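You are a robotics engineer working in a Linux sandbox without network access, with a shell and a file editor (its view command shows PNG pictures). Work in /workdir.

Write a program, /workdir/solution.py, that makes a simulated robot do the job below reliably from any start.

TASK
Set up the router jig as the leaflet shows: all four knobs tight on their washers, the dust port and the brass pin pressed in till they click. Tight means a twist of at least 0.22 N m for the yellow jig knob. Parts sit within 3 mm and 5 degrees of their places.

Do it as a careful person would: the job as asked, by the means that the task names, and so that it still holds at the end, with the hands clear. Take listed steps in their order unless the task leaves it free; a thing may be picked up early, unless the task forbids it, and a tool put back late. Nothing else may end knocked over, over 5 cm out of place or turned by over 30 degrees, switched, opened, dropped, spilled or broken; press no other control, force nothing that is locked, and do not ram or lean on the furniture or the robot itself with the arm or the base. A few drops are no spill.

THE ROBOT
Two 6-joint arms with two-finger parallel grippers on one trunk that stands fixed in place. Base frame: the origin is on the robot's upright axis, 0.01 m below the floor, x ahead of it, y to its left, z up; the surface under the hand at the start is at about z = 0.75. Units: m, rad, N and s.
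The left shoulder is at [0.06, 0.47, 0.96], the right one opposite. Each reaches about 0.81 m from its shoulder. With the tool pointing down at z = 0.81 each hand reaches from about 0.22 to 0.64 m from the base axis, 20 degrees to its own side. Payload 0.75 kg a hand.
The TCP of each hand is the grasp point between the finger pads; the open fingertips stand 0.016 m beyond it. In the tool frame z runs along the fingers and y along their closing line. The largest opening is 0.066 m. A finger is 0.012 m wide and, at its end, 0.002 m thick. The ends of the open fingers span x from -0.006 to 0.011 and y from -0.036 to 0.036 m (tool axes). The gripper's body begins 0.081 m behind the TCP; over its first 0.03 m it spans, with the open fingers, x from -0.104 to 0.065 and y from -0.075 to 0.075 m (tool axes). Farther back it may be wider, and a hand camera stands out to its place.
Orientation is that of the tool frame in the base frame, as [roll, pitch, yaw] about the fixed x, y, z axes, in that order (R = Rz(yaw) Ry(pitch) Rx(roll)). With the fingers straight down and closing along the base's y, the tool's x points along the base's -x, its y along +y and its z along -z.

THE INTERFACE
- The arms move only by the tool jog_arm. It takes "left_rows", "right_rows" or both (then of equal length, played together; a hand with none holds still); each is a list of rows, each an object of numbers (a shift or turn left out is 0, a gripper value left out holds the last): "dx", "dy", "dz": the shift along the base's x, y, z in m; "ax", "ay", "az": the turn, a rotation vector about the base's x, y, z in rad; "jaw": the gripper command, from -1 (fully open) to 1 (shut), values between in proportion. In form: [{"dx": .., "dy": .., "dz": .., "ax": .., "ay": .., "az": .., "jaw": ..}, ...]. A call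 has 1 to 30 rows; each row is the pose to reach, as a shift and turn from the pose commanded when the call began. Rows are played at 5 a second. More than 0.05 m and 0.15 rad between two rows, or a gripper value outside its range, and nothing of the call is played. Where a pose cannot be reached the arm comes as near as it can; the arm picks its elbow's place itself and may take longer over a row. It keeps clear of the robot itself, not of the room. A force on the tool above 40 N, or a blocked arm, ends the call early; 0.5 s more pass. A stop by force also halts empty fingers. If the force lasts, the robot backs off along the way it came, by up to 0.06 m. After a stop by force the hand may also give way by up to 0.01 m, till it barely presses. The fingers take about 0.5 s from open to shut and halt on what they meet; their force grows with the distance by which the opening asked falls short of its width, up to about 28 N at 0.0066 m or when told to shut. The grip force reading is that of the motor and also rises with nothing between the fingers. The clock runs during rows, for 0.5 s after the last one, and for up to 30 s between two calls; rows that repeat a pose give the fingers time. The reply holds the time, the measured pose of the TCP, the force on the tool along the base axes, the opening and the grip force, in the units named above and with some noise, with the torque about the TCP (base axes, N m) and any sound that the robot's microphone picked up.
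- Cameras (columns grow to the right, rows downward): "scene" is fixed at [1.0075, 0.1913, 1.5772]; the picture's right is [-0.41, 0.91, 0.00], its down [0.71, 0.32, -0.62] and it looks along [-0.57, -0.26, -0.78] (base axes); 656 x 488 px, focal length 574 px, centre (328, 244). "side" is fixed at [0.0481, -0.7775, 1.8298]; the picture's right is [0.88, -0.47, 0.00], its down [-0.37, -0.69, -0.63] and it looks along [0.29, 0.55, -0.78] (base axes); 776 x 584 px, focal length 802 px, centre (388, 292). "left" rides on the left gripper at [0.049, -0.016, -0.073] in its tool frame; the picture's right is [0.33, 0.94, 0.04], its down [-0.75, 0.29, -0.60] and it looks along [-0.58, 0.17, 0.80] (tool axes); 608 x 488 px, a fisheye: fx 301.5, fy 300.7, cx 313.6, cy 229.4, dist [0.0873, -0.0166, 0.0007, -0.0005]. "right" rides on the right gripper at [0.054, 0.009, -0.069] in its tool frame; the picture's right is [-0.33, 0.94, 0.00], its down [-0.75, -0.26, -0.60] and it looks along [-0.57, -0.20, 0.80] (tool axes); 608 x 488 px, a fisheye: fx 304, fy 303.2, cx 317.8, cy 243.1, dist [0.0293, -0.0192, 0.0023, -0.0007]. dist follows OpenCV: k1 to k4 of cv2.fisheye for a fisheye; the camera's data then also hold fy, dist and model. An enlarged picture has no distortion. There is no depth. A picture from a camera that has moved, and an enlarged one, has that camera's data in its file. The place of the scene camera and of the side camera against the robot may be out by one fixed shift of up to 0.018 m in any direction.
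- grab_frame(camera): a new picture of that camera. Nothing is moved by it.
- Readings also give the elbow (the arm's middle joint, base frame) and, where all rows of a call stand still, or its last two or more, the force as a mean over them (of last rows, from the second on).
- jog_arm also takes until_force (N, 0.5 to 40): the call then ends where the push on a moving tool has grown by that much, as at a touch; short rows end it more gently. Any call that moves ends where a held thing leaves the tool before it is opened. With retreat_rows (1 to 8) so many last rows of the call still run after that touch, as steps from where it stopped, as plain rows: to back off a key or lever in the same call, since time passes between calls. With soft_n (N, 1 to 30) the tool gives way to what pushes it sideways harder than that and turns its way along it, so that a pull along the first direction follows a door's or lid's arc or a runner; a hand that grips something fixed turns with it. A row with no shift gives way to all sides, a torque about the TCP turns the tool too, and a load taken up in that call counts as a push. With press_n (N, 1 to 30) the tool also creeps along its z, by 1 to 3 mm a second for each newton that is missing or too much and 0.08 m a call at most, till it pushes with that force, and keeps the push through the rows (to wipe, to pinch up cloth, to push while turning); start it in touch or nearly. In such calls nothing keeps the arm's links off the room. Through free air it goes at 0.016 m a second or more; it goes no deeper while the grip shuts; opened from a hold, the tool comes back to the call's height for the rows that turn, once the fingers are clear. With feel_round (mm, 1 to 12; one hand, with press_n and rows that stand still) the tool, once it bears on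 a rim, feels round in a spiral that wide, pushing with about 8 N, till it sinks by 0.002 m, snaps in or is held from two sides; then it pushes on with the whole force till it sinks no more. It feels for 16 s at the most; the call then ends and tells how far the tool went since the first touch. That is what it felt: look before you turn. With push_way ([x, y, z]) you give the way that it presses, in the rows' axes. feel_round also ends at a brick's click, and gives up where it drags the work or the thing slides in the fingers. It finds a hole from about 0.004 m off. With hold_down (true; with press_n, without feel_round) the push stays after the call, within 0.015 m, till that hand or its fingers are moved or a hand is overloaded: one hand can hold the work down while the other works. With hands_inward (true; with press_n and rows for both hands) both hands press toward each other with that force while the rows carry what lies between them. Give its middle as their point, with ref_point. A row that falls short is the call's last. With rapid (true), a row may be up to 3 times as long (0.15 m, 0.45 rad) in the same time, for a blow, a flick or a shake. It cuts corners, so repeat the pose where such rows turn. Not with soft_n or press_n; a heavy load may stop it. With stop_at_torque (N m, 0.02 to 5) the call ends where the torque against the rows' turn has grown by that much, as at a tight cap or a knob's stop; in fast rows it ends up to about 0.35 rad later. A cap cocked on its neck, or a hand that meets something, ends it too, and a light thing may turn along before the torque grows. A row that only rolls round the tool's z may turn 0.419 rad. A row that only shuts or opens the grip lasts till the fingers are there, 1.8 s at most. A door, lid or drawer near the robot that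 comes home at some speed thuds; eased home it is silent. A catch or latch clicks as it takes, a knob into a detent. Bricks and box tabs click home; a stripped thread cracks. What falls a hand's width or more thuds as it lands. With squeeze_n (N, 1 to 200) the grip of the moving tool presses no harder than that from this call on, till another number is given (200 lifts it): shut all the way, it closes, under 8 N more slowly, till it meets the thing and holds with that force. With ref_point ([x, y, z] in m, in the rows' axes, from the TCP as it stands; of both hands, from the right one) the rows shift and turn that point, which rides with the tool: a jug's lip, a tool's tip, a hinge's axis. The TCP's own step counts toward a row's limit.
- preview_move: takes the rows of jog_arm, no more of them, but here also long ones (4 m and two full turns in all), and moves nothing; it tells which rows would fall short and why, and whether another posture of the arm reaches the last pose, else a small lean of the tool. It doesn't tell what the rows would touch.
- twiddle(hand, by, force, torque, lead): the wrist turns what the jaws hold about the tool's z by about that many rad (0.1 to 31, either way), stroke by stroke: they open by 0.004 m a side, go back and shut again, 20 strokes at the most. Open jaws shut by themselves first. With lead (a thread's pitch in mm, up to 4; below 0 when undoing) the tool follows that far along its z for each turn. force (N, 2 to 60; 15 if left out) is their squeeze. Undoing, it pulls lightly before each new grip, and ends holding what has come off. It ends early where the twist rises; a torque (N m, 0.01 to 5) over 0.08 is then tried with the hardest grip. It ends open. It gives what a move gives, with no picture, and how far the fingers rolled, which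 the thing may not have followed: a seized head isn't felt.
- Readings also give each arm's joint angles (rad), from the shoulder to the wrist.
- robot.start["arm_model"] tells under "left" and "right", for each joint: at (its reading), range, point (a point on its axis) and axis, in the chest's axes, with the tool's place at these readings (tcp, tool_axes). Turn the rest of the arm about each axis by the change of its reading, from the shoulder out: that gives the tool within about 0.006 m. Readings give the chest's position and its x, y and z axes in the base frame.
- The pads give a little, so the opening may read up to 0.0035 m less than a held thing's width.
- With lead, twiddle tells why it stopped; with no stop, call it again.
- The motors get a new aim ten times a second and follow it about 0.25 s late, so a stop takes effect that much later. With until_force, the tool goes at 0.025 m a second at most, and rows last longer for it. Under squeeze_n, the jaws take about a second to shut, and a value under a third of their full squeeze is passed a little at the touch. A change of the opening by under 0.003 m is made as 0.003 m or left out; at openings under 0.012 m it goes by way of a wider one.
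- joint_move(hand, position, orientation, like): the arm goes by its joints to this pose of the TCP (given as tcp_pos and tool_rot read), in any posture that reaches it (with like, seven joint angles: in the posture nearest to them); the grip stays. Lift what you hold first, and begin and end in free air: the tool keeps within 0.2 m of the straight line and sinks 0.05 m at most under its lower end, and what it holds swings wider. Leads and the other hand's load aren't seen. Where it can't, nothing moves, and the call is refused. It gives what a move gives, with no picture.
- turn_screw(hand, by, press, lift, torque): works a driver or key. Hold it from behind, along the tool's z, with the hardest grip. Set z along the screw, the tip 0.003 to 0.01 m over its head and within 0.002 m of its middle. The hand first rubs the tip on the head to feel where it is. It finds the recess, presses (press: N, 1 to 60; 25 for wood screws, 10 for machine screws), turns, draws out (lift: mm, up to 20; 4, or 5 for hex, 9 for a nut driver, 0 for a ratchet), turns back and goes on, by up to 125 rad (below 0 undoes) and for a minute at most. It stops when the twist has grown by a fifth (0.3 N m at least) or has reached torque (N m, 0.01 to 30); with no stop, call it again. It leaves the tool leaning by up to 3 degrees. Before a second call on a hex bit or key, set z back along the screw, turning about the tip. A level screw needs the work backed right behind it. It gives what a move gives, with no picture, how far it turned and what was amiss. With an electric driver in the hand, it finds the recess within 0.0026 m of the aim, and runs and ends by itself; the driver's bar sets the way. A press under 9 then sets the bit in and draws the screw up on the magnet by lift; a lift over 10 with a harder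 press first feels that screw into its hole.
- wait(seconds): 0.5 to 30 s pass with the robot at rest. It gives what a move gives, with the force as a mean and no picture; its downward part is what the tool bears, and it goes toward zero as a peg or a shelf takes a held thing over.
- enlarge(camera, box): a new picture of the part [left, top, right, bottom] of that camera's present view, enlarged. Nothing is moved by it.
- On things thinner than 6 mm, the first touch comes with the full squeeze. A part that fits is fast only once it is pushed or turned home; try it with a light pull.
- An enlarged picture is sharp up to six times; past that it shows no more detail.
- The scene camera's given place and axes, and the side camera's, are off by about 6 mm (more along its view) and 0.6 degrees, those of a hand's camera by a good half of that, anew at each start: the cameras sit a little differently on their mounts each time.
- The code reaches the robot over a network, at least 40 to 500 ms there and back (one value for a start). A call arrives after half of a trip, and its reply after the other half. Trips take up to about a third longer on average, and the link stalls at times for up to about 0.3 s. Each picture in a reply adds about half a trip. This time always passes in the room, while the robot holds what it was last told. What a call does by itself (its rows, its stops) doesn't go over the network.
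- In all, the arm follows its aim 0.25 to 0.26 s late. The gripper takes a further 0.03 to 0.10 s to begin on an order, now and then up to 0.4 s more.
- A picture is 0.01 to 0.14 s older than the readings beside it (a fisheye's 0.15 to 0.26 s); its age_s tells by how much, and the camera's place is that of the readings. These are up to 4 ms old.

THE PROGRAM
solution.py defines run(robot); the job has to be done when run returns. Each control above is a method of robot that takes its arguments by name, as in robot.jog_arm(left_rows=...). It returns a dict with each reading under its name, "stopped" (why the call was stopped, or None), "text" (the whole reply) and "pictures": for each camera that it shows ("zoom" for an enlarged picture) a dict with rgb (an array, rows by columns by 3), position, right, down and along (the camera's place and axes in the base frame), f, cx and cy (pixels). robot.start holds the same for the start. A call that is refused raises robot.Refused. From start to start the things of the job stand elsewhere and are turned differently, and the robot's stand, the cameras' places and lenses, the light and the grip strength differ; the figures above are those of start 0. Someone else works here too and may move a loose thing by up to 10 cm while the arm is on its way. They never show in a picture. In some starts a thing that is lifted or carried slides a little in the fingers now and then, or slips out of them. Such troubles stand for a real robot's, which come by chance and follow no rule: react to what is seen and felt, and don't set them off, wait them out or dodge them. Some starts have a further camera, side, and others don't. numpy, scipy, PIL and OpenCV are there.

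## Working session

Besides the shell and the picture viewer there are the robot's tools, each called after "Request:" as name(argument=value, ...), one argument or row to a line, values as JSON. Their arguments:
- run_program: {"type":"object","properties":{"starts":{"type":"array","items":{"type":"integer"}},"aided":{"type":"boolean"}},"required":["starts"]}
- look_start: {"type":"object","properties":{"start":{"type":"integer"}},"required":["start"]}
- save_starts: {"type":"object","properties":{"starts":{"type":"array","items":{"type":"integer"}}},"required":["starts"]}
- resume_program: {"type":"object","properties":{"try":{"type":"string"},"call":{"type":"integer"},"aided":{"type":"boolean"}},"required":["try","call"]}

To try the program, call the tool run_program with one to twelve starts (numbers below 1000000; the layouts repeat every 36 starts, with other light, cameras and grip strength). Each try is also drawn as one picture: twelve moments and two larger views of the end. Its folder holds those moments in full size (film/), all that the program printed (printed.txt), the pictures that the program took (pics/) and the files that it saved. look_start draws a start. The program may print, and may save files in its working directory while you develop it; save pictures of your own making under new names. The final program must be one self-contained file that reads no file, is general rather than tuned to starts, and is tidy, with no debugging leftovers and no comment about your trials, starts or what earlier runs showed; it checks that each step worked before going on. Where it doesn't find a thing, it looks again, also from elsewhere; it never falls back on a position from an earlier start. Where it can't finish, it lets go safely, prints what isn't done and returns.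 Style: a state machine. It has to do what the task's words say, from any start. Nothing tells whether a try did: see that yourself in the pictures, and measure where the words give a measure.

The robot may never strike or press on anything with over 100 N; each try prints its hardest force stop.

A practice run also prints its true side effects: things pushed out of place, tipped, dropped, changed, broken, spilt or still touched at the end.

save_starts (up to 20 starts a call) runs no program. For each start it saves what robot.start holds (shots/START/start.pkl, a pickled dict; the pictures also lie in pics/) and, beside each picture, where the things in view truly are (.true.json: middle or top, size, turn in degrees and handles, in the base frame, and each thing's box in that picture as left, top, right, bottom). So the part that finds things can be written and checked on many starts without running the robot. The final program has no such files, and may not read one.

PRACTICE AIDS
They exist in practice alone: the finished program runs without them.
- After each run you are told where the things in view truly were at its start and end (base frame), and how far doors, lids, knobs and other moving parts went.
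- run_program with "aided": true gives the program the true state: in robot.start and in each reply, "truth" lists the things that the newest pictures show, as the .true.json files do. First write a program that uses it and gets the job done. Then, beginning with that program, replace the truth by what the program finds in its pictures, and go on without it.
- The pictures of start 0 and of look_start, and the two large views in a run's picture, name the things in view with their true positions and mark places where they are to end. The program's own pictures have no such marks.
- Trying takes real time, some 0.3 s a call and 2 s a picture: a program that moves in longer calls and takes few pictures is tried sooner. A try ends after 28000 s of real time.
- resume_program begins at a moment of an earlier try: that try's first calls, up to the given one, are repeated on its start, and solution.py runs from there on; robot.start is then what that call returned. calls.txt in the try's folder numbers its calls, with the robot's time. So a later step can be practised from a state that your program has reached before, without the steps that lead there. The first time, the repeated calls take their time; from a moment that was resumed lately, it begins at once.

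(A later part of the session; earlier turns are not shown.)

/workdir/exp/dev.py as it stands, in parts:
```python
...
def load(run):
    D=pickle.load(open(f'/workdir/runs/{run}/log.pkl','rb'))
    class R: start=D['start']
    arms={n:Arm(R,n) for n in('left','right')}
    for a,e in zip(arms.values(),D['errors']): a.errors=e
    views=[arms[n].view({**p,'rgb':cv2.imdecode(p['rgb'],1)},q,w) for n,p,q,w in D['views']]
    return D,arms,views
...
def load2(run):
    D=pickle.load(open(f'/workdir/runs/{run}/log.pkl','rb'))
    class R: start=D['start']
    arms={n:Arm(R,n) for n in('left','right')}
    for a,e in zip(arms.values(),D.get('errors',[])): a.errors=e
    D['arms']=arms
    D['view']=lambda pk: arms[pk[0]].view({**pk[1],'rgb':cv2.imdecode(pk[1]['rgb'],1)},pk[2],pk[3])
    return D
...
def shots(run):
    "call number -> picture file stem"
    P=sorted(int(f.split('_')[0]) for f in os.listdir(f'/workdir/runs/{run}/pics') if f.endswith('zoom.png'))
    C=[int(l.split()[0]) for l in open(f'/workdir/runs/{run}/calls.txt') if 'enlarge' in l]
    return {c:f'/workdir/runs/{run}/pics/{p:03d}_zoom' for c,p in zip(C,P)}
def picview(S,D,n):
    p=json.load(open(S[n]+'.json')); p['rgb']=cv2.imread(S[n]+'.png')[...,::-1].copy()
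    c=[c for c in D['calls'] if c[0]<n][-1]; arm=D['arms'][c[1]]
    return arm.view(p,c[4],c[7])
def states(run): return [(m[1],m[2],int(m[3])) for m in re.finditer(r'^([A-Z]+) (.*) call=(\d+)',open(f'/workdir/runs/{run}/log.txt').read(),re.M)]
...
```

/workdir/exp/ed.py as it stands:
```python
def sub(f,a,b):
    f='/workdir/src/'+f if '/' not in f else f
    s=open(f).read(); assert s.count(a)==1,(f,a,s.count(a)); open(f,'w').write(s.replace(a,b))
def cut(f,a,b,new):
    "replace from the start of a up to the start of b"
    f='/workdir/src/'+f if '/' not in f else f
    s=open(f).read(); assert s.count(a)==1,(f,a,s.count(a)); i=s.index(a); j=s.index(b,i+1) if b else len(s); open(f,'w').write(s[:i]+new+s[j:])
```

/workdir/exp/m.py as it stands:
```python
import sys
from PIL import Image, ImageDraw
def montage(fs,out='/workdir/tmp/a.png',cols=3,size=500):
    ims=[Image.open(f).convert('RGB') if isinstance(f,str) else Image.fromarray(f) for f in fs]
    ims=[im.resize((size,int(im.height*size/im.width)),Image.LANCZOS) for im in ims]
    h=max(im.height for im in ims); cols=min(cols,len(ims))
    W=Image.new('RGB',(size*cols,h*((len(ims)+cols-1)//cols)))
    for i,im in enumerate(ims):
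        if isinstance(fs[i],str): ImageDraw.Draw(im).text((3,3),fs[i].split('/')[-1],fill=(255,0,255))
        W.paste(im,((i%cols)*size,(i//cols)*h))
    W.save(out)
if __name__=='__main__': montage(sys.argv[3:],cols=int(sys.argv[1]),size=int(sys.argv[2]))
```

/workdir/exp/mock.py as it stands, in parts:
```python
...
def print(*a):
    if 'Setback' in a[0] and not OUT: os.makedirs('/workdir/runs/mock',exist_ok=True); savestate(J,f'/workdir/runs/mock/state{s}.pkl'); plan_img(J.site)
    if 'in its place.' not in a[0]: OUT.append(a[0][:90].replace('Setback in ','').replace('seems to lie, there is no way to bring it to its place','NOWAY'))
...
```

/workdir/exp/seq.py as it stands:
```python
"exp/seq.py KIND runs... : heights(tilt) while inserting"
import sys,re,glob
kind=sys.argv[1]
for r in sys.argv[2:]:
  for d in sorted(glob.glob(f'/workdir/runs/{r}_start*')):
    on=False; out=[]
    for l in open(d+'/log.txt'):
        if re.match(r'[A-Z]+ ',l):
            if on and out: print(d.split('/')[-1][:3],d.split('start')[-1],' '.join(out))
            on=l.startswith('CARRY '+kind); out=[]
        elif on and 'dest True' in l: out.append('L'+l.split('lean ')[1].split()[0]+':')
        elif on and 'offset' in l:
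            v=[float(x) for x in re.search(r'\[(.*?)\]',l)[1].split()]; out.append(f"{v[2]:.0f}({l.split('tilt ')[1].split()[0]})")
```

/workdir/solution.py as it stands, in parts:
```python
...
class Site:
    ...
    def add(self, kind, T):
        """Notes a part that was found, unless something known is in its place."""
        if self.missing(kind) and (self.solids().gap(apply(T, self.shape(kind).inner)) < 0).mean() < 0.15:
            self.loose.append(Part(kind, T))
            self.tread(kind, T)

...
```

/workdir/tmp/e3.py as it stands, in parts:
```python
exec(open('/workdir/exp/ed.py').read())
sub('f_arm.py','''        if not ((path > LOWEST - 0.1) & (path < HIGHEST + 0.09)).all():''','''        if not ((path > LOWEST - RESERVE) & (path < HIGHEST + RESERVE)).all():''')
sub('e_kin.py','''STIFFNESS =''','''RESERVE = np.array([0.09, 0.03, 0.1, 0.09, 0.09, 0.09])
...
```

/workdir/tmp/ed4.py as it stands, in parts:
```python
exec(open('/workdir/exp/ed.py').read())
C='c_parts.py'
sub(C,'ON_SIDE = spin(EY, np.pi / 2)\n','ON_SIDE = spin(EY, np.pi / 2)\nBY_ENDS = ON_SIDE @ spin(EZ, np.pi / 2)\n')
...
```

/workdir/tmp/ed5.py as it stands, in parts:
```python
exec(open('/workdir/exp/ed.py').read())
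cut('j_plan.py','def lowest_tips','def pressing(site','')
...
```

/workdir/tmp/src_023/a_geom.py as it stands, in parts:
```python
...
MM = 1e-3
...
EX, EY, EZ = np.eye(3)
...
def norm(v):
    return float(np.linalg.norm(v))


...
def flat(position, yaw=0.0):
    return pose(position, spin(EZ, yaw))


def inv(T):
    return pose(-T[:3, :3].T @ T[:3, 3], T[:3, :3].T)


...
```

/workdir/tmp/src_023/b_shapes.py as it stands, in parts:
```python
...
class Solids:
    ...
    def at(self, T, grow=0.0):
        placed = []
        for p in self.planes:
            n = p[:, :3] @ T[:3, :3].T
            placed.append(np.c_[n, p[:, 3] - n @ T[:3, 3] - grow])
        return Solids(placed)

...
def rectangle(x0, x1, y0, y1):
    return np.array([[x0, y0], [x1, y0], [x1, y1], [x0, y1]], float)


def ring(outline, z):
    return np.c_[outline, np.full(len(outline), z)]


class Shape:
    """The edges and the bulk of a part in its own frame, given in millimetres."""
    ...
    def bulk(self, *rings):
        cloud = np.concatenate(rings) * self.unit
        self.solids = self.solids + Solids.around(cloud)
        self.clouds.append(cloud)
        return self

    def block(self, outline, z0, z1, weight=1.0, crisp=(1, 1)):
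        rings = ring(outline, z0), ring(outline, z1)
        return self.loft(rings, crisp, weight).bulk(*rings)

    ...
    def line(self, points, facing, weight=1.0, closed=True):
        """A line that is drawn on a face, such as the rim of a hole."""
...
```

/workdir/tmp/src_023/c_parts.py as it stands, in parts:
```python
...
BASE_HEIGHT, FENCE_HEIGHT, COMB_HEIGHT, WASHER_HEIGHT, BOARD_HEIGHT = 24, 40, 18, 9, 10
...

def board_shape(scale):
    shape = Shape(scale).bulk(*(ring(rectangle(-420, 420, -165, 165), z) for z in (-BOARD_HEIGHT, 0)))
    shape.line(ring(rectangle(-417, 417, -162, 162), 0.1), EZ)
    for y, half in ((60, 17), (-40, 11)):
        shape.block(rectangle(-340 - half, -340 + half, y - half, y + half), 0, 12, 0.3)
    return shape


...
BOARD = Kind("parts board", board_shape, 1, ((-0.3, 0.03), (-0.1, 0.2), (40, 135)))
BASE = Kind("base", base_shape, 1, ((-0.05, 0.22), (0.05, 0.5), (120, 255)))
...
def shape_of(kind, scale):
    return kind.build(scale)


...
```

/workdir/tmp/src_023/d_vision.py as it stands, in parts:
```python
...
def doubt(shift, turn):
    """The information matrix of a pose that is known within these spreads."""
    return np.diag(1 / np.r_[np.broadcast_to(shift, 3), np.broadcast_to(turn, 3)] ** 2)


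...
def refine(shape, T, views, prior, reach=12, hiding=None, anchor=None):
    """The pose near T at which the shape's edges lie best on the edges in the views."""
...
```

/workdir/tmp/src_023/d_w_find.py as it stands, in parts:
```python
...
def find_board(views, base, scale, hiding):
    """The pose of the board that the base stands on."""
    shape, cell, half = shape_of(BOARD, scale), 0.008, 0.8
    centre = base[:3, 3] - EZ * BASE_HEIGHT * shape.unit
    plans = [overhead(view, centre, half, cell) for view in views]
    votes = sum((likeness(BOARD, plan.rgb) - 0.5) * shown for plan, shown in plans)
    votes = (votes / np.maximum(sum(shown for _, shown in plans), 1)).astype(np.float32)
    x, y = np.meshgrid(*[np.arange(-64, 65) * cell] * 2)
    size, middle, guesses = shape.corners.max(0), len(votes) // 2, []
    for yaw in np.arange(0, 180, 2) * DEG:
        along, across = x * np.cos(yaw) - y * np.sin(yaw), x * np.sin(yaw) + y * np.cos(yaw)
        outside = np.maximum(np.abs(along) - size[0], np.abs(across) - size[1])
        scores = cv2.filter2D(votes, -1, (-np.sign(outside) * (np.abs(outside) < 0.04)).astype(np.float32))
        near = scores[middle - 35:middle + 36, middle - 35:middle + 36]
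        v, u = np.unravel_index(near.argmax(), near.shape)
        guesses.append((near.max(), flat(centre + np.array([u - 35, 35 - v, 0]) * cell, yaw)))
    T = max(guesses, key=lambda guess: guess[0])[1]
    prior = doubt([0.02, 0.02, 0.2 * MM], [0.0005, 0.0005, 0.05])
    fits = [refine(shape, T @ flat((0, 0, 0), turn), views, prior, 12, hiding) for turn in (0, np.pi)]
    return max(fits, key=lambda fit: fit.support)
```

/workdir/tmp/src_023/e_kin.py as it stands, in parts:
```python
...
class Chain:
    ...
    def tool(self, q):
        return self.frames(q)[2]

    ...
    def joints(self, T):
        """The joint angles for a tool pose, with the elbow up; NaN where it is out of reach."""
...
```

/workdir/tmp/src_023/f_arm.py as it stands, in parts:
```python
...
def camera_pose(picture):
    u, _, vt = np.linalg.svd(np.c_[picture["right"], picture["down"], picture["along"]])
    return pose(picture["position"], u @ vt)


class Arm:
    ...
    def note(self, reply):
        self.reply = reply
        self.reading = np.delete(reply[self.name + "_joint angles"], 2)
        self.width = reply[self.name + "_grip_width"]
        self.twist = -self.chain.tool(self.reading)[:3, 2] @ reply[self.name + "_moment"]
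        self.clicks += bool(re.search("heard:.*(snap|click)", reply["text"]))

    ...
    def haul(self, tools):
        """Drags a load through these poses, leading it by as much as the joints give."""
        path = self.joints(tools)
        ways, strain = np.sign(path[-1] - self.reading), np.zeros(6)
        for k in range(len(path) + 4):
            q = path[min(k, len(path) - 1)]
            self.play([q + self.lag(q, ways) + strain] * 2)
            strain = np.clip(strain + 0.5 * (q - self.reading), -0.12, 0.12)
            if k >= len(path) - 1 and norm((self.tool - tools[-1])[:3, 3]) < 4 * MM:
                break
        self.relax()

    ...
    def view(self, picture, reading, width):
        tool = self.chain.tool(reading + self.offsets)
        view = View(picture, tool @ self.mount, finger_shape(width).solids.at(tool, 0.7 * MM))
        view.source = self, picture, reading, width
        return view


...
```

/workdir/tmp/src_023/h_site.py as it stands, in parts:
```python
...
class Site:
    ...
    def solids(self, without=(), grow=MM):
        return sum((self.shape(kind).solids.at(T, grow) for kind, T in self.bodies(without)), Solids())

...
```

View /workdir/tmp/a.png

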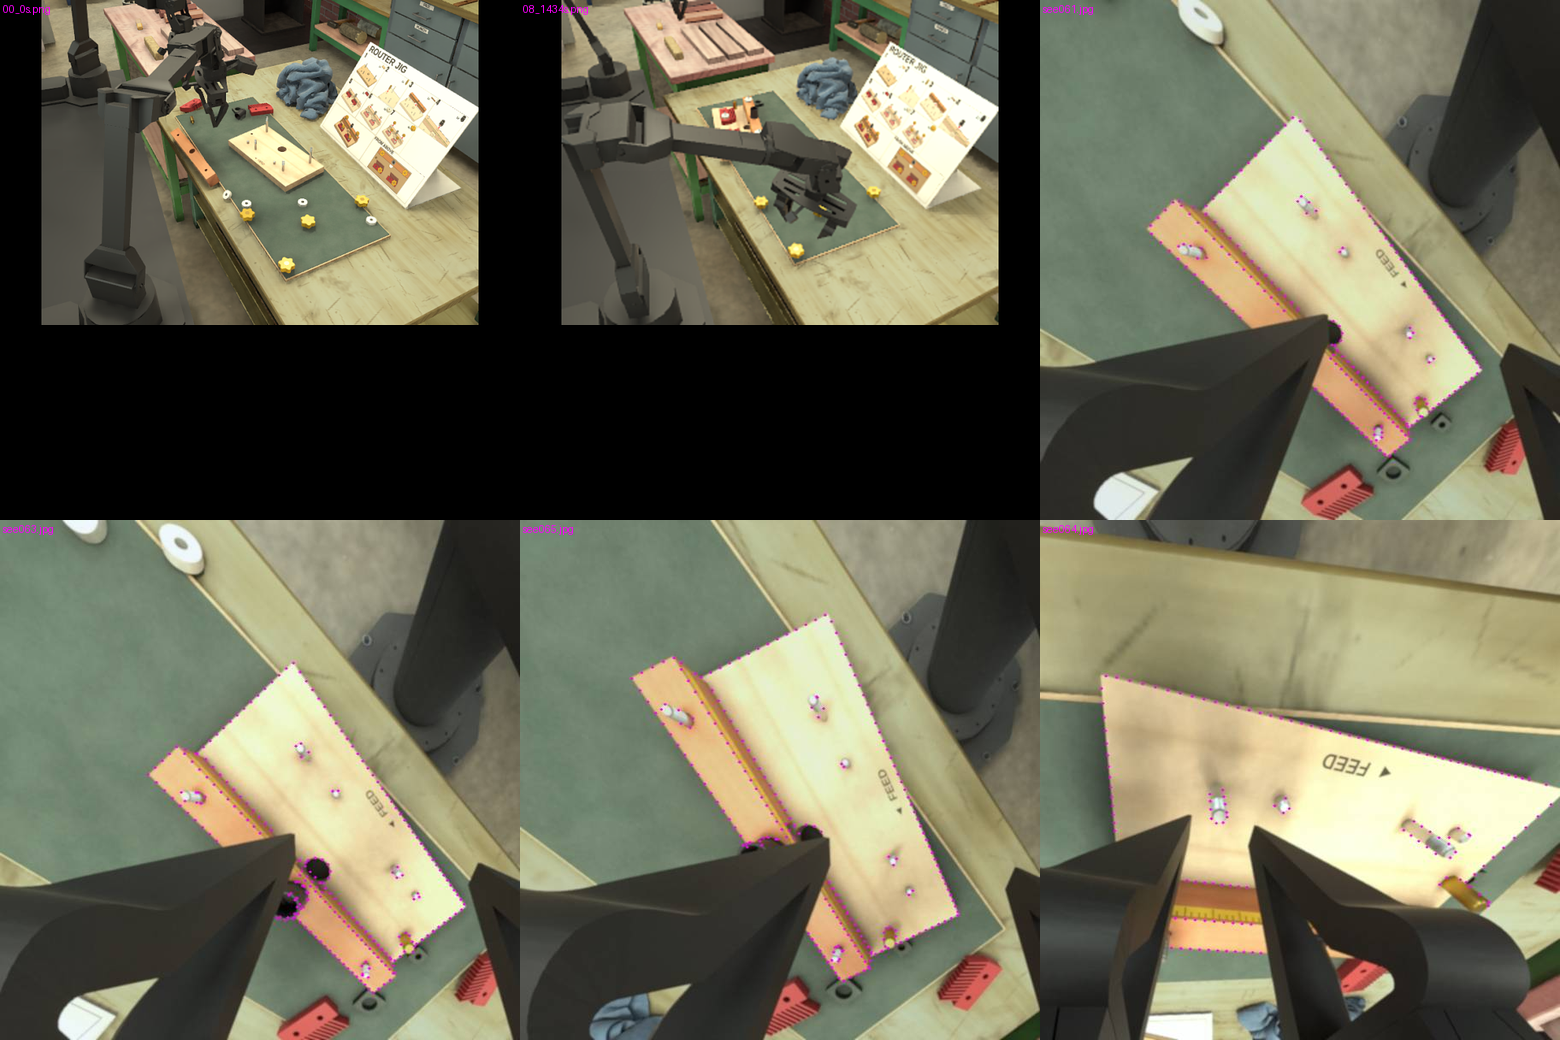

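```bash
cd /workdir && ls runs/023_start40/pics | wc -l; ls runs/023_start40/pics | head -8; head -20 runs/023_start40/calls.txt | cut -c1-140; cat src/d_vision.py; sed -n 1,200p exp/dev.py | grep -n "^def " 
```

```text
654
000_left.json
000_left.png
000_right.json
000_right.png
000_scene.json
000_scene.png
000_side.json
000_side.png
1 0.9 s joint_move
2 6.0 s jog_arm
3 7.0 s joint_move
4 7.9 s joint_move
5 11.0 s jog_arm
6 14.0 s jog_arm
7 14.9 s joint_move
8 19.3 s jog_arm
9 20.2 s joint_move
10 20.4 s enlarge
11 20.7 s enlarge
12 24.6 s jog_arm
13 28.1 s jog_arm
14 29.1 s joint_move
15 29.3 s enlarge
16 29.6 s enlarge
17 32.3 s jog_arm
18 33.2 s joint_move
19 33.5 s enlarge
20 33.8 s enlarge

# ---------------------------------------------------------------- fitting shapes to pictures

class View:
    """A picture without distortion and the pose of its camera."""

    def __init__(self, picture, T, cover=None):
        self.rgb = picture["rgb"]
        self.f, self.centre = picture["f"], np.array([picture["cx"], picture["cy"]]) - 0.5
        self.T = T
        self.cover = cover or Solids()
        self.tone = self.rgb.astype(np.float32)
        self.smoothed = {}

    @property
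    def eye(self):
        return self.T[:3, 3]

    def smooth(self, sigma):
        if sigma not in self.smoothed:
            self.smoothed[sigma] = cv2.GaussianBlur(self.tone, (0, 0), sigma)
        return self.smoothed[sigma]

    def project(self, points):
        c = (points - self.eye) @ self.T[:3, :3]
        return c[..., :2] / np.maximum(c[..., 2:], 1e-4) * self.f + self.centre

    def rays(self, pixels):
        xy = (np.asarray(pixels, float) - self.centre) / self.f
        return unit(np.concatenate([xy, np.ones_like(xy[..., :1])], -1) @ self.T[:3, :3].T)

    def inside(self, points, border=4):
        u = self.project(points)
        return ((u > border) & (u < np.array(self.rgb.shape[1::-1]) - 1 - border)).all(-1)

    def sees(self, points):
        return self.inside(points) & ~self.cover.hide(self.eye, points)

    def colours(self, points):
        return sample(self.rgb, self.project(points)[None])[0].astype(float)

    def normals(self, points, directions):
        along = unit(self.project(points + directions * 1e-4) - self.project(points))
        return np.c_[-along[:, 1], along[:, 0]]

    def slopes(self, points, normals, origin):
        """How the points move along their normals (pixels) with a step of their body."""
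        c = (points - self.eye) @ self.T[:3, :3]
        g = np.c_[normals, -(normals * c[:, :2]).sum(1) / c[:, 2]] * (self.f / c[:, 2:])
        g = g @ self.T[:3, :3].T
        return np.c_[g, np.cross(points - origin, g)]


def sample(image, pixels):
    pixels = pixels.astype(np.float32)
    return cv2.remap(image, pixels[..., 0], pixels[..., 1], cv2.INTER_LINEAR, borderMode=cv2.BORDER_REPLICATE)


def contrast_across(view, pixels, normals, reach, sigma):
    """The contrast across each edge point for offsets from -reach to reach along its normal."""
    offsets = np.arange(-reach - 1, reach + 2)
    lines = pixels[:, None] + normals[:, None] * offsets[:, None]
    sideways = (np.c_[normals[:, 1], -normals[:, 0]] * 1.5 * sigma)[:, None]
    left, middle, right = (sample(view.smooth(sigma), lines + k * sideways) for k in (-1, 0, 1))
    mean = (left + middle + right) / 3
    across = np.linalg.norm(mean[:, 2:] - mean[:, :-2], axis=2) / 2
    along = np.linalg.norm(left - right, axis=2)[:, 1:-1] / (3 * sigma)
    return np.maximum(across - 0.7 * along, 0) * sigma, mean[:, 1:-1].mean(2) + 40


def edges_near(view, pixels, normals, reach, sigma, count=4):
    """The offsets and the strengths (0 to 1) of the clearest edges along each normal."""
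    c, brightness = contrast_across(view, pixels, normals, reach + 1, sigma)
    before, here, after = c[:, :-2], c[:, 1:-1], c[:, 2:]
    peaks = np.where((here >= before) & (here > after) & (here > 0.8), here / brightness[:, 1:-1], 0)
    k = np.argsort(-peaks, axis=1)[:, :count]
    before, here, after, peaks = (np.take_along_axis(v, k, 1) for v in (before, here, after, peaks))
    offsets = k - reach + np.clip(0.5 * (before - after) / (before - 2 * here + after - 1e-9), -0.5, 0.5)
    return offsets, peaks ** 2 / (peaks ** 2 + 0.025 ** 2)


EDGE_DOUBT = 0.4 * MM
GOOD = 0.72


@dataclass
class Fit:
    """A pose, the share of its edges that the pictures bear out, their number, and that share in the worst quarter."""
    T: np.ndarray
    support: float = 0.0
    points: int = 0
    weakest: float = 0.0


def quarters_of(pixels):
    """Masks that divide an outline into its two ends and its two sides."""
    u = np.linalg.svd(pixels - pixels.mean(0), full_matrices=False)[0]
    quarters = np.rint(np.arctan2(u[:, 1], u[:, 0]) / np.pi * 2) % 4
    return [quarters == k for k in np.unique(quarters)]


def doubt(shift, turn):
    """The information matrix of a pose that is known within these spreads."""
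    return np.diag(1 / np.r_[np.broadcast_to(shift, 3), np.broadcast_to(turn, 3)] ** 2)


def visible_outline(shape, T, view, spacing, hiding=None):
    points, directions, weights = shape.outline(T, view, spacing)
    cover = view.cover + hiding if hiding else view.cover
    keep = ~cover.hide(view.eye, apply(T, points))
    return points[keep], directions[keep], weights[keep]


def refine(shape, T, views, prior, reach=12, hiding=None, anchor=None):
    """The pose near T at which the shape's edges lie best on the edges in the views."""
    anchor = T if anchor is None else anchor
    for reach in [r for r in (32, 20, 12, 7, 4, 3) if r <= reach]:
        sigma = 2.0 if reach > 12 else 1.0
        found = []
        for view in views:
            points, directions, weights = visible_outline(shape, T, view, 4 if reach < 7 else 6, hiding)
            if len(points) >= 5:
                world = apply(T, points)
                pixels, normals = view.project(world), view.normals(world, directions @ T[:3, :3].T)
                found.append((view, points, weights, pixels, normals, *edges_near(view, pixels, normals, reach, sigma)))
        if not found:
            return Fit(T)
        for width in reach * np.array([0.7, 0.55, 0.45, 0.35, 0.3]):
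            H, g, verdicts = np.zeros((6, 6)), np.zeros(6), []
            for view, points, weights, pixels, normals, offsets, strengths in found:
                world = apply(T, points)
                misses = offsets - ((view.project(world) - pixels) * normals).sum(1)[:, None]
                votes = strengths * np.exp(-0.5 * (misses / width) ** 2)
                rows, best = np.arange(len(points)), votes.argmax(1)
                J = view.slopes(world, normals, T[:3, 3])
                spreads = np.hypot(width, EDGE_DOUBT * lengths(J[:, :3]))
                w = votes[rows, best] * weights * min(1.0, 60 / len(points)) / spreads ** 2
                H += J.T @ (J * w[:, None])
                g += J.T @ (w * misses[rows, best])
                verdicts.append((pixels, (strengths * np.exp(-0.5 * (misses / 1.5) ** 2)).max(1), weights))
            T = moved(T, np.linalg.solve(H + prior, g + prior @ step_between(T, anchor)))
    total = sum(weights.sum() for *_, weights in verdicts)
    weakest = min(np.average(agreeing[quarter], weights=weights[quarter])
                  for pixels, agreeing, weights in verdicts for quarter in quarters_of(pixels))
    return Fit(T, sum(agreeing @ weights for _, agreeing, weights in verdicts) / total, int(total), weakest)


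def best_shifts(shape, T, view, radius, hiding=None, count=3):
    """Poses like T, shifted across the line of sight by up to radius to where the edges match best."""
    points, directions, weights = visible_outline(shape, T, view, 7, hiding)
    if len(points) < 5:
        return []
    world = apply(T, points)
    pixels, normals = view.project(world), view.normals(world, directions @ T[:3, :3].T)
    middle = world.mean(0)
    sight = unit(middle - view.eye)
    axes = np.array([unit(np.cross(sight, view.T[:3, 1]))])
    axes = np.r_[axes, np.cross(sight, axes)]
    slopes = view.slopes(world, normals, middle)[:, :3] @ axes.T
    per_metre = np.median(np.linalg.norm(slopes, axis=1))
    ticks = np.linspace(-radius, radius, int(np.clip(radius * per_metre / 2.5, 3, 30)) * 2 + 1)
    grid = np.stack(np.meshgrid(ticks, ticks), -1).reshape(-1, 2)
    width = max(2.0, (ticks[1] - ticks[0]) * per_metre * 0.7)
    shrink = 2 ** int(np.log2(width / 1.2))
    field_ = oriented_edges(view, shrink)
    angles = np.round(np.arctan2(normals[:, 1], normals[:, 0]) / np.pi * len(field_)).astype(int) % len(field_)
    spots = np.round((view.project(world[None] + (grid @ axes)[:, None]) + 0.5) / shrink - 0.5).astype(int)
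    spots = np.clip(spots, 0, np.array(field_.shape[:0:-1]) - 1)
    scores = (field_[angles, spots[..., 1], spots[..., 0]] @ weights).reshape(len(ticks), -1).astype(np.float32)
    peaks = np.where(scores >= cv2.dilate(scores, np.ones((5, 5))), scores, 0).ravel()
    return [(peaks[k] / weights.sum(), shifted(T, grid[k] @ axes)) for k in np.argsort(-peaks)[:count] if peaks[k] > 0]


def oriented_edges(view, shrink, faint=0.04, ways=12):
    """For each direction of an edge's normal, how clearly such an edge runs near each pixel."""
    if ("edges", shrink) not in view.smoothed:
        image = cv2.resize(view.smooth(1.0), None, fx=1 / shrink, fy=1 / shrink, interpolation=cv2.INTER_AREA)
        image = np.log(image + 40)
        gx, gy = (cv2.Sobel(image, cv2.CV_32F, *d) / 8 for d in ((1, 0), (0, 1)))
        xx, yy, xy = (gx * gx).sum(2), (gy * gy).sum(2), (gx * gy).sum(2)
        power, way = np.hypot(xx - yy, 2 * xy), np.arctan2(2 * xy, xx - yy) / 2
        strength = power / (power + faint ** 2)
        view.smoothed["edges", shrink] = np.array([
            cv2.GaussianBlur(strength * np.cos(way - k * np.pi / ways).astype(np.float32) ** 16, (0, 0), 0.8)
            for k in range(ways)])
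    return view.smoothed["edges", shrink]


def locate(shape, guesses, view, prior, radius, hiding=None, tries=3):
    """The best fit of the shape within radius of any of the guessed poses."""
    starts = [s for T in guesses for s in best_shifts(shape, T, view, radius, hiding)]
    starts.sort(key=lambda s: -s[0])
    fits = [refine(shape, T, [view], prior, 20, hiding) for _, T in starts[:tries]]
    return best_of(fits + [Fit(guesses[0])])


def best_of(fits):
    return max(fits, key=lambda fit: fit.support)


def match(shape, guesses, view, prior, radius, hiding):
    """The fit at the first guess, or, where that is a poor one, the best fit near any guess."""
    fit = refine(shape, guesses[0], [view], prior, 20, hiding)
    return fit if fit.support > GOOD else best_of([fit, locate(shape, guesses, view, prior, radius, hiding, tries=4)])



def shake(shape, fit, view, hiding, gain=0.03):
    """Betters a poor fit by setting the thing free and trying it tilted every way."""
    free, axes = doubt(0.015, 0.3), [view.T[:3, :3] @ level(way * DEG) for way in range(0, 360, 45)]
    for angles in ((), (), (14, 30), (8, 20, 45), (8, 20)):
        if fit.support > GOOD + 0.08:
            break
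        middle = apply(fit.T, shape.inner.mean(0))
        guesses = [turned(fit.T, spin(axis, angle * DEG), middle) for axis in axes for angle in angles]
        T = locate(shape, guesses, view, free, 5 * MM, hiding, tries=6).T if angles else fit.T
        other = refine(shape, T, [view], free, 12, hiding)
        if other.support > fit.support + gain and other.points > 0.6 * fit.points:
            fit = other
        elif angles:
            break
    return fit
7:def tr(s,name): return [t for t in TRUTH[s%36] if name in t['name']]
8:def camT(p):
10:def draw(view,items,img=None):
17:def bundle(make,P,free,obs,iters=3,prior=None,verbose=True):
41:def load(run):
49:def truth_site(s,flip=(0,0)):
62:def dummy_arms():
65:def load2(run):
74:def loadstate(run,call):
78:def savestate(job,path):
85:def why(arm,tools,width,relief,rise=0):
95:def shots(run):
100:def picview(S,D,n):
104:def states(run): return [(m[1],m[2],int(m[3])) for m in re.finditer(r'^([A-Z]+) (.*) call=(\d+)',open(f'/workdir/runs/{run}/log.txt').read(),re.M)]
105:def cal(): pass
```

```bash
cd /workdir && sed -n 62,104p exp/dev.py; ls runs/023_start40/pics | sed -n 9,14p; cat runs/023_start40/pics/$(ls runs/023_start40/pics | sed -n 9p) | head -c 600; ls -d runs/0[12]* | tr '\n' ' ' | sed 's/runs\///g;s/_start/_/g'
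```

```text
def dummy_arms():
    class R: start=pickle.load(open('/workdir/shots/0/start.pkl','rb'))
    return [Arm(R,n) for n in('left','right')]
def load2(run):
    D=pickle.load(open(f'/workdir/runs/{run}/log.pkl','rb'))
    class R: start=D['start']
    arms={n:Arm(R,n) for n in('left','right')}
    for a,e in zip(arms.values(),D.get('errors',[])): a.errors=e
    D['arms']=arms
    D['view']=lambda pk: arms[pk[0]].view({**pk[1],'rgb':cv2.imdecode(pk[1]['rgb'],1)},pk[2],pk[3])
    return D
import gzip
def loadstate(run,call):
    class U(pickle.Unpickler):
        def persistent_load(s,p): return None if p=='robot' else globals()[p[2:]]
    return U(gzip.open(f'/workdir/runs/{run}/state{call}.pkl')).load()[0]
def savestate(job,path):
    class P(pickle.Pickler):
        def persistent_id(s,o):
            if isinstance(o,Kind): return 'g:'+next(k for k,v in globals().items() if v is o)
            if o is job.arms[0].robot: return 'robot'
            if isinstance(o,type) and globals().get(o.__name__) is o: return 'g:'+o.__name__
    with gzip.open(path,'wb',1) as f: P(f).dump((job,))
def why(arm,tools,width,relief,rise=0):
    tools=tools.reshape(-1,4,4); n=[len(tools)]
    for f in (lambda t:-t[:,2,2]>=np.cos(MOST_LEAN),lambda t:np.abs(t[:,2,1])<.3,lambda t:lengths(t[:,:3,3]-t[:,:3,2]*WRIST-arm.chain.shoulder)<.61,lambda t:arm.reaches(t)&arm.reaches(shifted(t,EZ*(rise+.008)))):
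        tools=tools[f(tools)]; n.append(len(tools))
    r=[]
    if len(tools):
        r=np.array([(apply(tools,p)[...,2]-relief.height(apply(tools,p),b)).min(-1)-bl*MM for p,b,bl in hand_points(round(min(width+.0056,WIDEST)/MM))]).T*1e3
        r=r[np.argsort(-r.min(1))[:2]].round()
    return arm.name,n,np.array(r).tolist()
import json,os
def shots(run):
    "call number -> picture file stem"
    P=sorted(int(f.split('_')[0]) for f in os.listdir(f'/workdir/runs/{run}/pics') if f.endswith('zoom.png'))
    C=[int(l.split()[0]) for l in open(f'/workdir/runs/{run}/calls.txt') if 'enlarge' in l]
    return {c:f'/workdir/runs/{run}/pics/{p:03d}_zoom' for c,p in zip(C,P)}
def picview(S,D,n):
    p=json.load(open(S[n]+'.json')); p['rgb']=cv2.imread(S[n]+'.png')[...,::-1].copy()
    c=[c for c in D['calls'] if c[0]<n][-1]; arm=D['arms'][c[1]]
    return arm.view(p,c[4],c[7])
def states(run): return [(m[1],m[2],int(m[3])) for m in re.finditer(r'^([A-Z]+) (.*) call=(\d+)',open(f'/workdir/runs/{run}/log.txt').read(),re.M)]
013_zoom.json
013_zoom.png
014_zoom.json
014_zoom.png
019_zoom.json
019_zoom.png
{"position": [0.4216, 0.2844, 1.122], "right": [0.5602, 0.767, 0.3129], "down": [0.705, -0.6398, 0.3061], "along": [0.4349, 0.0491, -0.8991], "f": 210.6, "cx": 304.6, "cy": 370.6, "age_s": 0.209}010_11 010_3 010_9 011_9 012_9 014_11 014_14 014_3 014_5 014_6 014_9 015_0 015_1 015_11 015_13 015_18 015_2 015_4 015_5 015_6 015_7 016_8 017_0 017_1 017_11 017_13 017_2 017_21 017_25 017_26 017_30 017_4 017_6 017_7 018_10 018_12 018_13 018_15 018_16 018_17 018_19 018_20 018_22 018_23 018_25 018_27 019_14 019_24 019_28 019_29 019_30 019_31 019_32 019_33 019_34 019_35 019_8 019_9 020_32 021_8 022_8 023_36 023_37 023_38 023_40 023_43 023_44 023_45 023_47 023_66 023_68 023_70 023_71 
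```

```bash
cd /workdir && python3 - <<'E'
s=open('exp/dev.py').read()
s=s.replace("return arm.view(p,c[4],c[7])","return arm.view(p,arm.chain.joints(camera_pose(p)@inv(arm.rated_mount)),c[7])")
open('exp/dev.py','w').write(s)
E
cat > tmp/h1.py <<'E'
exec(open('/workdir/exp/dev.py').read())
import glob
for d in sorted(glob.glob('/workdir/runs/01[789]_start*')+glob.glob('/workdir/runs/023_start*')):
    run=d.split('/')[-1]; D=load2(run); S=shots(run); end=states(run)[1][2]
    ns=[n for n in S if n<end and json.load(open(S[n]+'.json'))['f']<260]
    views=[picview(S,D,n) for n in ns]
    sc=D['scale']; shape=shape_of(BOARD,sc); B=D['board']; flipped=B[1,0]>0
    if flipped: B=B@flat((0,0,0),np.pi)
    prior = doubt([0.02, 0.02, 0.2 * MM], [0.0005, 0.0005, 0.05])
    hiding=shape_of(BASE,sc).solids.at(D['base'],2*MM)
    H=Shape(sc)
    for y, half in ((60, 17), (-40, 11)): H.block(rectangle(-340 - half, -340 + half, y - half, y + half), 0, 12)
    out=[]
    for turn in (0,np.pi):
        T=B@flat((0,0,0),turn)
        f=refine(shape,T,views,prior,12,hiding)
        h=refine(H,T,views,doubt(2*MM,0.003),4,hiding)
        out+= [f.support,h.support,h.points/100]
    print(run,len(views),'F' if flipped else ' ',np.round(out,2))
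E
python3 tmp/h1.py
```

```text
Traceback (most recent call last):
  File "/workdir/tmp/h1.py", line 4, in <module>
    run=d.split('/')[-1]; D=load2(run); S=shots(run); end=states(run)[1][2]
                                          ~~~~~^^^^^
  File "<string>", line 97, in shots
FileNotFoundError: [Errno 2] No such file or directory: '/workdir/runs/017_start0/pics'
```

```bash
cd /workdir && df -h . | tail -1; sed -i "s/^    run=d.split/    if not os.path.exists(d+'\/pics'): continue\n    run=d.split/" tmp/h1.py && python3 tmp/h1.py
```

```text
/dev/vda        252G   11G   72G  13% /
018_start10 8   [0.67 0.67 2.47 0.66 0.15 1.41]
018_start12 6   [0.71 0.63 1.97 0.69 0.05 1.65]
018_start13 8   [0.72 0.58 1.39 0.7  0.03 1.43]
018_start15 8   [0.79 0.66 1.79 0.77 0.1  1.73]
018_start16 6   [0.77 0.68 1.2  0.75 0.09 0.92]
018_start17 6   [0.74 0.68 1.06 0.7  0.03 2.  ]
018_start19 5   [0.85 0.79 1.51 0.84 0.09 0.73]
018_start20 7   [0.83 0.66 1.58 0.81 0.14 1.71]
018_start22 4 F [0.81 0.66 1.76 0.81 0.05 0.3 ]
018_start23 3   [0.77 0.71 0.5  0.71 0.06 1.4 ]
018_start25 8   [0.81 0.7  2.03 0.78 0.09 2.26]
018_start27 4   [0.83 0.78 0.63 0.8  0.1  0.89]
019_start14 3   [0.86 0.77 1.21 0.84 0.12 0.28]
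019_start24 3   [0.78 0.79 0.33 0.75 0.12 1.09]
019_start28 3   [0.93 0.76 0.53 0.9  0.05 0.59]
019_start29 3   [0.83 0.75 1.1  0.84 0.   0.  ]
019_start30 6   [0.86 0.78 1.59 0.82 0.09 1.82]
019_start31 7   [0.86 0.74 1.89 0.85 0.09 1.3 ]
019_start32 3   [0.85 0.72 0.69 0.82 0.1  0.79]
019_start33 6   [0.84 0.76 1.17 0.79 0.05 1.61]
019_start34 3   [0.71 0.64 1.15 0.71 0.16 0.29]
019_start35 6   [0.81 0.72 1.92 0.79 0.12 1.05]
019_start8 4   [0.89 0.72 0.5  0.85 0.02 1.23]
019_start9 3   [0.75 0.77 1.23 0.73 0.02 0.32]
023_start36 3   [0.84 0.59 0.43 0.79 0.01 1.21]
023_start37 0   [0. 0. 0. 0. 0. 0.]
023_start38 7   [0.77 0.75 1.32 0.73 0.03 2.14]
023_start40 7 F [0.78 0.61 1.93 0.77 0.02 1.11]
023_start43 6   [0.82 0.69 1.72 0.79 0.15 1.41]
023_start44 4   [0.9  0.72 0.35 0.85 0.02 1.28]
023_start45 8   [0.7  0.74 1.58 0.68 0.01 1.15]
023_start47 3   [0.86 0.86 0.2  0.8  0.02 1.13]
023_start66 6   [0.77 0.69 1.04 0.75 0.12 1.01]
023_start68 3   [0.79 0.63 0.85 0.73 0.09 1.47]
023_start70 7   [0.75 0.68 2.41 0.73 0.19 1.12]
023_start71 3   [0.84 0.7  0.45 0.8  0.13 1.19]
```

```bash
cd /workdir && python3 - <<'E'
exec(open('/workdir/exp/ed.py').read())
cut('c_parts.py','def board_shape(scale):','# ------','''def with_holders(shape):
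    for y, half in ((60, 17), (-40, 11)):
        shape.block(rectangle(-340 - half, -340 + half, y - half, y + half), 0, 12, 0.3)
    return shape


def board_shape(scale):
    shape = Shape(scale).bulk(*(ring(rectangle(-420, 420, -165, 165), z) for z in (-BOARD_HEIGHT, 0)))
    return with_holders(shape.line(ring(rectangle(-417, 417, -162, 162), 0.1), EZ))


''')
sub('d_w_find.py','''    return max(fits, key=lambda fit: fit.support)
''','''    holders = with_holders(Shape(scale))
    return max(fits, key=lambda fit: refine(holders, fit.T, views, doubt(2 * MM, 0.003), 4, hiding).support)
''')
sub('d_w_find.py','"""The pose of the board that the base stands on."""','"""The pose of the board that the base stands on; its two holders tell which way round it lies."""')
E
cat > tmp/p1.py <<'E'
exec(open('/workdir/exp/dev.py').read())
import glob
for d in sorted(glob.glob('/workdir/runs/01[89]_start*')+glob.glob('/workdir/runs/023_start*')):
    run=d.split('/')[-1]; D=load2(run); st=states(run); out=[]
    for s,e in zip(st,st[1:]):
        if s[0]!='PULL': continue
        cs=[c for c in D['calls'] if s[2]<c[0]<=e[2] and c[7]<0.012]
        if not cs: continue
        P=np.array([D['arms'][c[1]].chain.tool(c[4]+D['arms'][c[1]].offsets)[:3,3] for c in cs])*1e3
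        out.append(f'{norm(P[-1]-P[0]):.0f}mm z{(P[:,2]-P[0,2]).max():.0f} F{max(norm(c[5]) for c in cs):.0f}'+('!' if cs[-1][7]<.003 else ''))
    print(run[:3],run[9:],' | '.join(out))
E
python3 tmp/p1.py
```

```text
018 10 41mm z1 F20
018 12 63mm z0 F22 | 58mm z1 F17
018 13 100mm z0 F20 | 27mm z0 F20
018 15 48mm z0 F27 | 37mm z1 F24
018 16 100mm z0 F24 | 48mm z0 F22
018 17 41mm z0 F17 | 70mm z3 F20
018 19 56mm z0 F21 | 97mm z0 F22
018 20 84mm z1 F19 | 73mm z0 F22 | 49mm z0 F24
018 22 102mm z0 F21 | 101mm z0 F20
018 23 103mm z0 F20 | 50mm z0 F20
018 25 64mm z0 F18 | 65mm z2 F18 | 63mm z1 F19 | 38mm z0 F23
018 27 41mm z4 F19! | 105mm z0 F23 | 100mm z1 F28
019 14 43mm z0 F20 | 73mm z1 F19
019 24 24mm z0 F16 | 60mm z0 F20
019 28 48mm z0 F19
019 29 36mm z0 F17 | 87mm z1 F20
019 30 26mm z0 F16 | 88mm z1 F16 | 88mm z0 F13
019 31 23mm z0 F16 | 82mm z1 F22
019 32 109mm z5 F23 | 76mm z1 F23
019 33 102mm z1 F22 | 74mm z0 F17
019 34 48mm z0 F17
019 35 86mm z0 F19 | 74mm z1 F26
019 8 84mm z0 F20 | 106mm z0 F23 | 101mm z1 F24 | 82mm z0 F20 | 102mm z0 F21 | 103mm z0 F21 | 85mm z0 F22 | 75mm z0 F23 | 87mm z0 F19 | 100mm z0 F27 | 101mm z1 F24 | 88mm z1 F19
019 9 22mm z0 F22 | 47mm z0 F20
023 36 29mm z0 F15 | 61mm z1 F24
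023 37 51mm z0 F21 | 62mm z1 F24 | 12mm z1 F20
023 38 79mm z0 F20 | 75mm z0 F22
023 40 103mm z2 F23! | 100mm z0 F20 | 41mm z22 F39 | 46mm z1 F25
023 43 35mm z0 F19 | 102mm z0 F22
023 44 86mm z0 F20 | 103mm z1 F25 | 88mm z1 F20 | 100mm z1 F19 | 88mm z1 F18
023 45 26mm z0 F20 | 21mm z1 F20
023 47 54mm z0 F15 | 47mm z0 F19
023 66 26mm z0 F16 | 47mm z1 F18 | 39mm z1 F25 | 22mm z0 F16
023 68 86mm z0 F21 | 97mm z0 F28
023 70 100mm z1 F18
023 71 87mm z1 F21 | 75mm z1 F26
```

```bash
cd /workdir && python3 - <<'E'
exec(open('/workdir/exp/ed.py').read())
sub('f_arm.py','''        self.width = reply[self.name + "_grip_width"]
''','''        self.width, self.force = reply[self.name + "_grip_width"], norm(reply[self.name + "_wrist_force"])
''')
sub('f_arm.py','''            if k >= len(path) - 1 and norm((self.tool - tools[-1])[:3, 3]) < 4 * MM:
                break''','''            miss = (self.tool - tools[-1])[:3, 3]
            if (k >= len(path) - 1 and norm(miss) < 4 * MM) or miss[2] > 6 * MM or self.force > 31:
                break''')
sub('f_arm.py','leading it by as much as the joints give."""','leading it by as much as the joints give; stops if it sticks or tips."""')
E
cat exp/sum.py | head -30; for k in fence comb washer knob; do python3 exp/seq.py $k 023 2>&1 | cut -c1-200 | head -14; done
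```

```text
"python3 exp/sum.py RUN [from to] : one line per state"
import sys,re
L=open(f'/workdir/runs/{sys.argv[1]}/log.txt').read().split('\n')
if len(sys.argv)>2:
    a,b=int(sys.argv[2]),int(sys.argv[3]); on=False
    for l in L:
        m=re.match(r'[A-Z]+ .*call=(\d+)',l)
        if m: on=a<=int(m[1])<b
        if on and (len(sys.argv)<5 or re.search(sys.argv[4],l) or m or l.startswith('>>')): print(re.sub(r'\[ ','[',re.sub(r' +',' ',l)).replace(' ]',']').replace(',','')[:170])
else:
    out=[];last=None
    for l in L:
        m=re.match(r'([A-Z]+) (.*) call=(\d+) real=(\d+)',l)
        if m and m[1]!='CHOOSE':
            if m[2]!=last: out.append(f'\n[{m[2][-5:]} t={m[4]}]'); last=m[2]
            out.append(m[1][:3].lower()+m[3])
        elif l.startswith('>> The'): out.append('OK')
        elif l.startswith('>>'): out.append('!')
    print(' '.join(out))
023 36 L25: 64(10) 48(11) 0(4)
023 37 L25: 67(4) 50(54) 37(39) 37(40) 0(1)
023 38 L19: 66(2) 54(1) 0(9)
023 40 L24: 64(15) 48(8) 0(1)
023 43 L29: 65(11) 55(12) 1(20)
023 44 L31: 68(4) 52(7) 0(3)
023 45 L25: 64(52) 50(14) 0(14)
023 47 L15: 72(2) 53(15) 0(23)
023 66 L15: 70(9) 55(10) 0(3)
023 68 L30: 66(7) 49(4) -0(3)
023 70 L25: 67(1) 47(8) 0(10)
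023 71 L11: 71(3) 54(5) 1(1)
023 36 L20: 47(3) 30(4) -0(7)
023 36 L6: 47(6) 31(3) -0(4)
023 37 L20: 42(7) 29(5) 1(7)
023 37 L0: 47(2) 29(3) 1(4)
023 38 L16: 45(12) 32(10) 23(87) 22(2) 0(3)
023 38 L0: 49(6) 29(5) 22(9) 25(3) -0(5)
023 40 L15: 46(7) 32(5) -0(3)
023 40 L10: 48(7) 32(1) 0(6)
023 43 L1: 52(6) 34(4) -0(5)
023 43 L30: 52(6) 34(6) 0(7)
023 44 L0: 50(3) 30(3) -0(7)
023 44 L39: 48(11) 31(6) -0(8)
023 45 L10: 46(10) 28(10) 23(9) 27(4) -0(9)
023 45 L0: 49(5) 32(2) -0(8)
023 36 L5: 28(10) 12(6) 1(5)
023 36 L49: 28(6) 12(2) 6(9) 7(3) 6(5) 9(5) 0(8)
023 36 L10: 32(5) 14(4) 0(11)
023 36 L35: 30(6) 15(3) -0(10)
023 37 L5: 31(5) 15(4) -0(5)
023 37 L40: 31(4) 12(4) -0(17)
023 37 L0: 31(17) 15(0) -1(25)
023 37 L26: 29(14) 13(15) 0(5)
023 38 L5: 30(3) 13(1) 0(6)
023 38 L45: 31(2) 14(4) 0(4)
023 38 L0: 31(3) 15(6) 5(7) 6(2) 6(5) 6(3) -0(5)
023 38 L20: 30(3) 15(4) -0(7)
023 40 L30: 30(1) 15(10) 0(4)
023 40 L36: 30(3) 15(8) 6(21) 8(7) 6(10) 8(7) 0(5)
023 36 L3: 20(10) 6(28)
023 36 L44: 19(11) 8(8)
023 36 L0: 23(5) 11(9) 16(7) 6(30)
023 36 L20: 23(13) 6(18)
023 37 L6: 19(7) 8(36)
023 37 L39: 20(4) 8(15)
023 37 L30: 20(2) 8(11)
023 37 L25: 22(4) 7(16)
023 38 L5: 19(14) 12(9) 15(11) 8(16)
023 38 L45: 21(10) 7(7)
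023 38 L10: 23(4) 7(11)
023 38 L30: 21(19) 7(5)
023 40 L30: 22(8) 7(4)
023 40 L6: 23(7) 7(17)
```

```bash
cd /workdir && exp/build.sh && cat src/e_kin.py && cat > exp/lint.py <<'E'
import re,ast,collections
s=open('/workdir/solution.py').read(); L=s.split('\n')
print('long>120:',[(i+1,len(l)) for i,l in enumerate(L) if len(l)>120])
for m in re.finditer(r'\n{4,}',s): print('blank',s[:m.start()].count('\n')+1)
for m in re.finditer(r'[^\n]\n{1,2}(# ---|def |class )',s):
    prev=s[:m.start()+1].split('\n')[-1]
    if not prev.startswith(('@','# ---')): print('tight',s[:m.start()].count('\n')+1,m[1])
t=ast.parse(s); words=collections.Counter(re.findall(r'\w+',s))
names=set()
for n in ast.walk(t):
    if isinstance(n,(ast.FunctionDef,ast.ClassDef)): names.add(n.name)
    if isinstance(n,ast.Name) and isinstance(n.ctx,ast.Store): names.add(n.id)
    if isinstance(n,ast.Attribute) and isinstance(n.ctx,ast.Store): names.add(n.attr)
loads={n.id for n in ast.walk(t) if isinstance(n,ast.Name) and isinstance(n.ctx,ast.Load)}|{n.attr for n in ast.walk(t) if isinstance(n,ast.Attribute) and isinstance(n.ctx,ast.Load)}
print('unused',sorted(names-loads))
for f in ast.walk(t):
    if isinstance(f,ast.FunctionDef):
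        ld={n.id for n in ast.walk(f) if isinstance(n,ast.Name) and isinstance(n.ctx,ast.Load)}
        un=[a.arg for a in f.args.args if a.arg not in ld]+[n.id for n in ast.walk(f) if isinstance(n,ast.Name) and isinstance(n.ctx,ast.Store) and n.id not in ld and n.id!='_']
        if un: print('in',f.name,un)
E
python3 exp/lint.py
```

```text
2646 solution.py


# ---------------------------------------------------------------- arm kinematics

UPPER, CRANK, FOREARM, WRIST = 0.3, 0.05955, 0.3, 0.1997
LOWEST = np.array([-2.0, -1.6, 0.36, -2.6, 0.25, -2.9])
HIGHEST = np.array([2.0, 1.2, 2.9, 2.6, 2.08, 2.9])
RESERVE = np.array([0.09, 0.03, 0.1, 0.09, 0.09, 0.09])
STIFFNESS = np.array([120.0, 207, 230, 70, 65, 20])
ENCODER = 2 * np.pi / 4096
DOWN = np.diag([-1.0, 1.0, -1.0])


class Chain:
    """Kinematics of one arm, for single poses or stacks of them; the left arm mirrors the right one."""

    def __init__(self, shoulder):
        self.shoulder = np.array(shoulder, float)
        self.side = 1.0 if shoulder[1] < 0 else -1.0

    def frames(self, q):
        """The joints' points and axes, and the pose of the tool."""
        s, q = self.side, np.moveaxis(q, -1, 0)
        turn = spin(EZ, s * q[0])
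        elbow = self.shoulder + turn @ spin(EY, q[1]) @ np.array([CRANK, 0, UPPER])
        fore = turn @ spin(EY, q[1] + q[2] - np.pi / 2) @ spin(EX, s * q[3])
        wrist = elbow + fore[..., 0] * FOREARM
        hand = fore @ spin(EY, q[4]) @ spin(EX, s * q[5])
        points = [self.shoulder, self.shoulder, elbow, wrist, wrist, wrist]
        axes = [s * EZ, turn[..., 1], turn[..., 1], s * fore[..., 0], fore[..., 1], s * hand[..., 0]]
        return points, axes, pose(wrist + hand[..., 0] * WRIST, hand @ spin(EY, np.pi / 2))

    def tool(self, q):
        return self.frames(q)[2]

    def jacobian(self, q, point):
        points, axes, _ = self.frames(q)
        return np.r_[np.cross(axes, point - np.array(points)).T, np.transpose(axes)]

    def joints(self, T):
        """The joint angles for a tool pose, with the elbow up; NaN where it is out of reach."""
        s, link, crank = self.side, np.hypot(UPPER, CRANK), np.arctan2(CRANK, UPPER)
        x, y, z = np.moveaxis(T[..., :3, 3] - T[..., :3, 2] * WRIST - self.shoulder, -1, 0)
        bend = (x * x + y * y + z * z - link ** 2 - FOREARM ** 2) / (2 * link * FOREARM)
        bend = np.arccos(np.where(np.abs(bend) <= 1, bend, np.nan))
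        yaw = np.arctan2(y, x)
        pitch = np.arctan2(np.hypot(x, y), z) - np.arctan2(FOREARM * np.sin(bend), link + FOREARM * np.cos(bend))
        M = spin(EY, np.pi / 2 - pitch - bend) @ spin(EZ, -yaw) @ T[..., :3, :3] @ spin(EY, -np.pi / 2)
        roll, twist = np.arctan2(M[..., 1, 0], -M[..., 2, 0]), np.arctan2(M[..., 0, 1], M[..., 0, 2])
        nod = np.arccos(np.clip(M[..., 0, 0], -1, 1))
        return np.stack([s * yaw, pitch - crank, bend + crank, s * roll, nod, s * twist], -1)
long>120: [(192, 123), (1289, 121), (1336, 131), (1429, 123), (1573, 124), (1613, 121), (1615, 121), (1742, 125), (1764, 129), (1770, 129), (1938, 123), (2151, 126), (2483, 124)]
blank 270
blank 718
blank 838
blank 1203
blank 1455
tight 736 # ---
tight 1316 # ---
tight 1681 # ---
unused ['_', '__add__', '__init__', 'blend', 'calibrate', 'carry', 'check', 'choose', 'finish', 'rays', 'recover', 'wrap']
in best_shifts ['pixels']
```

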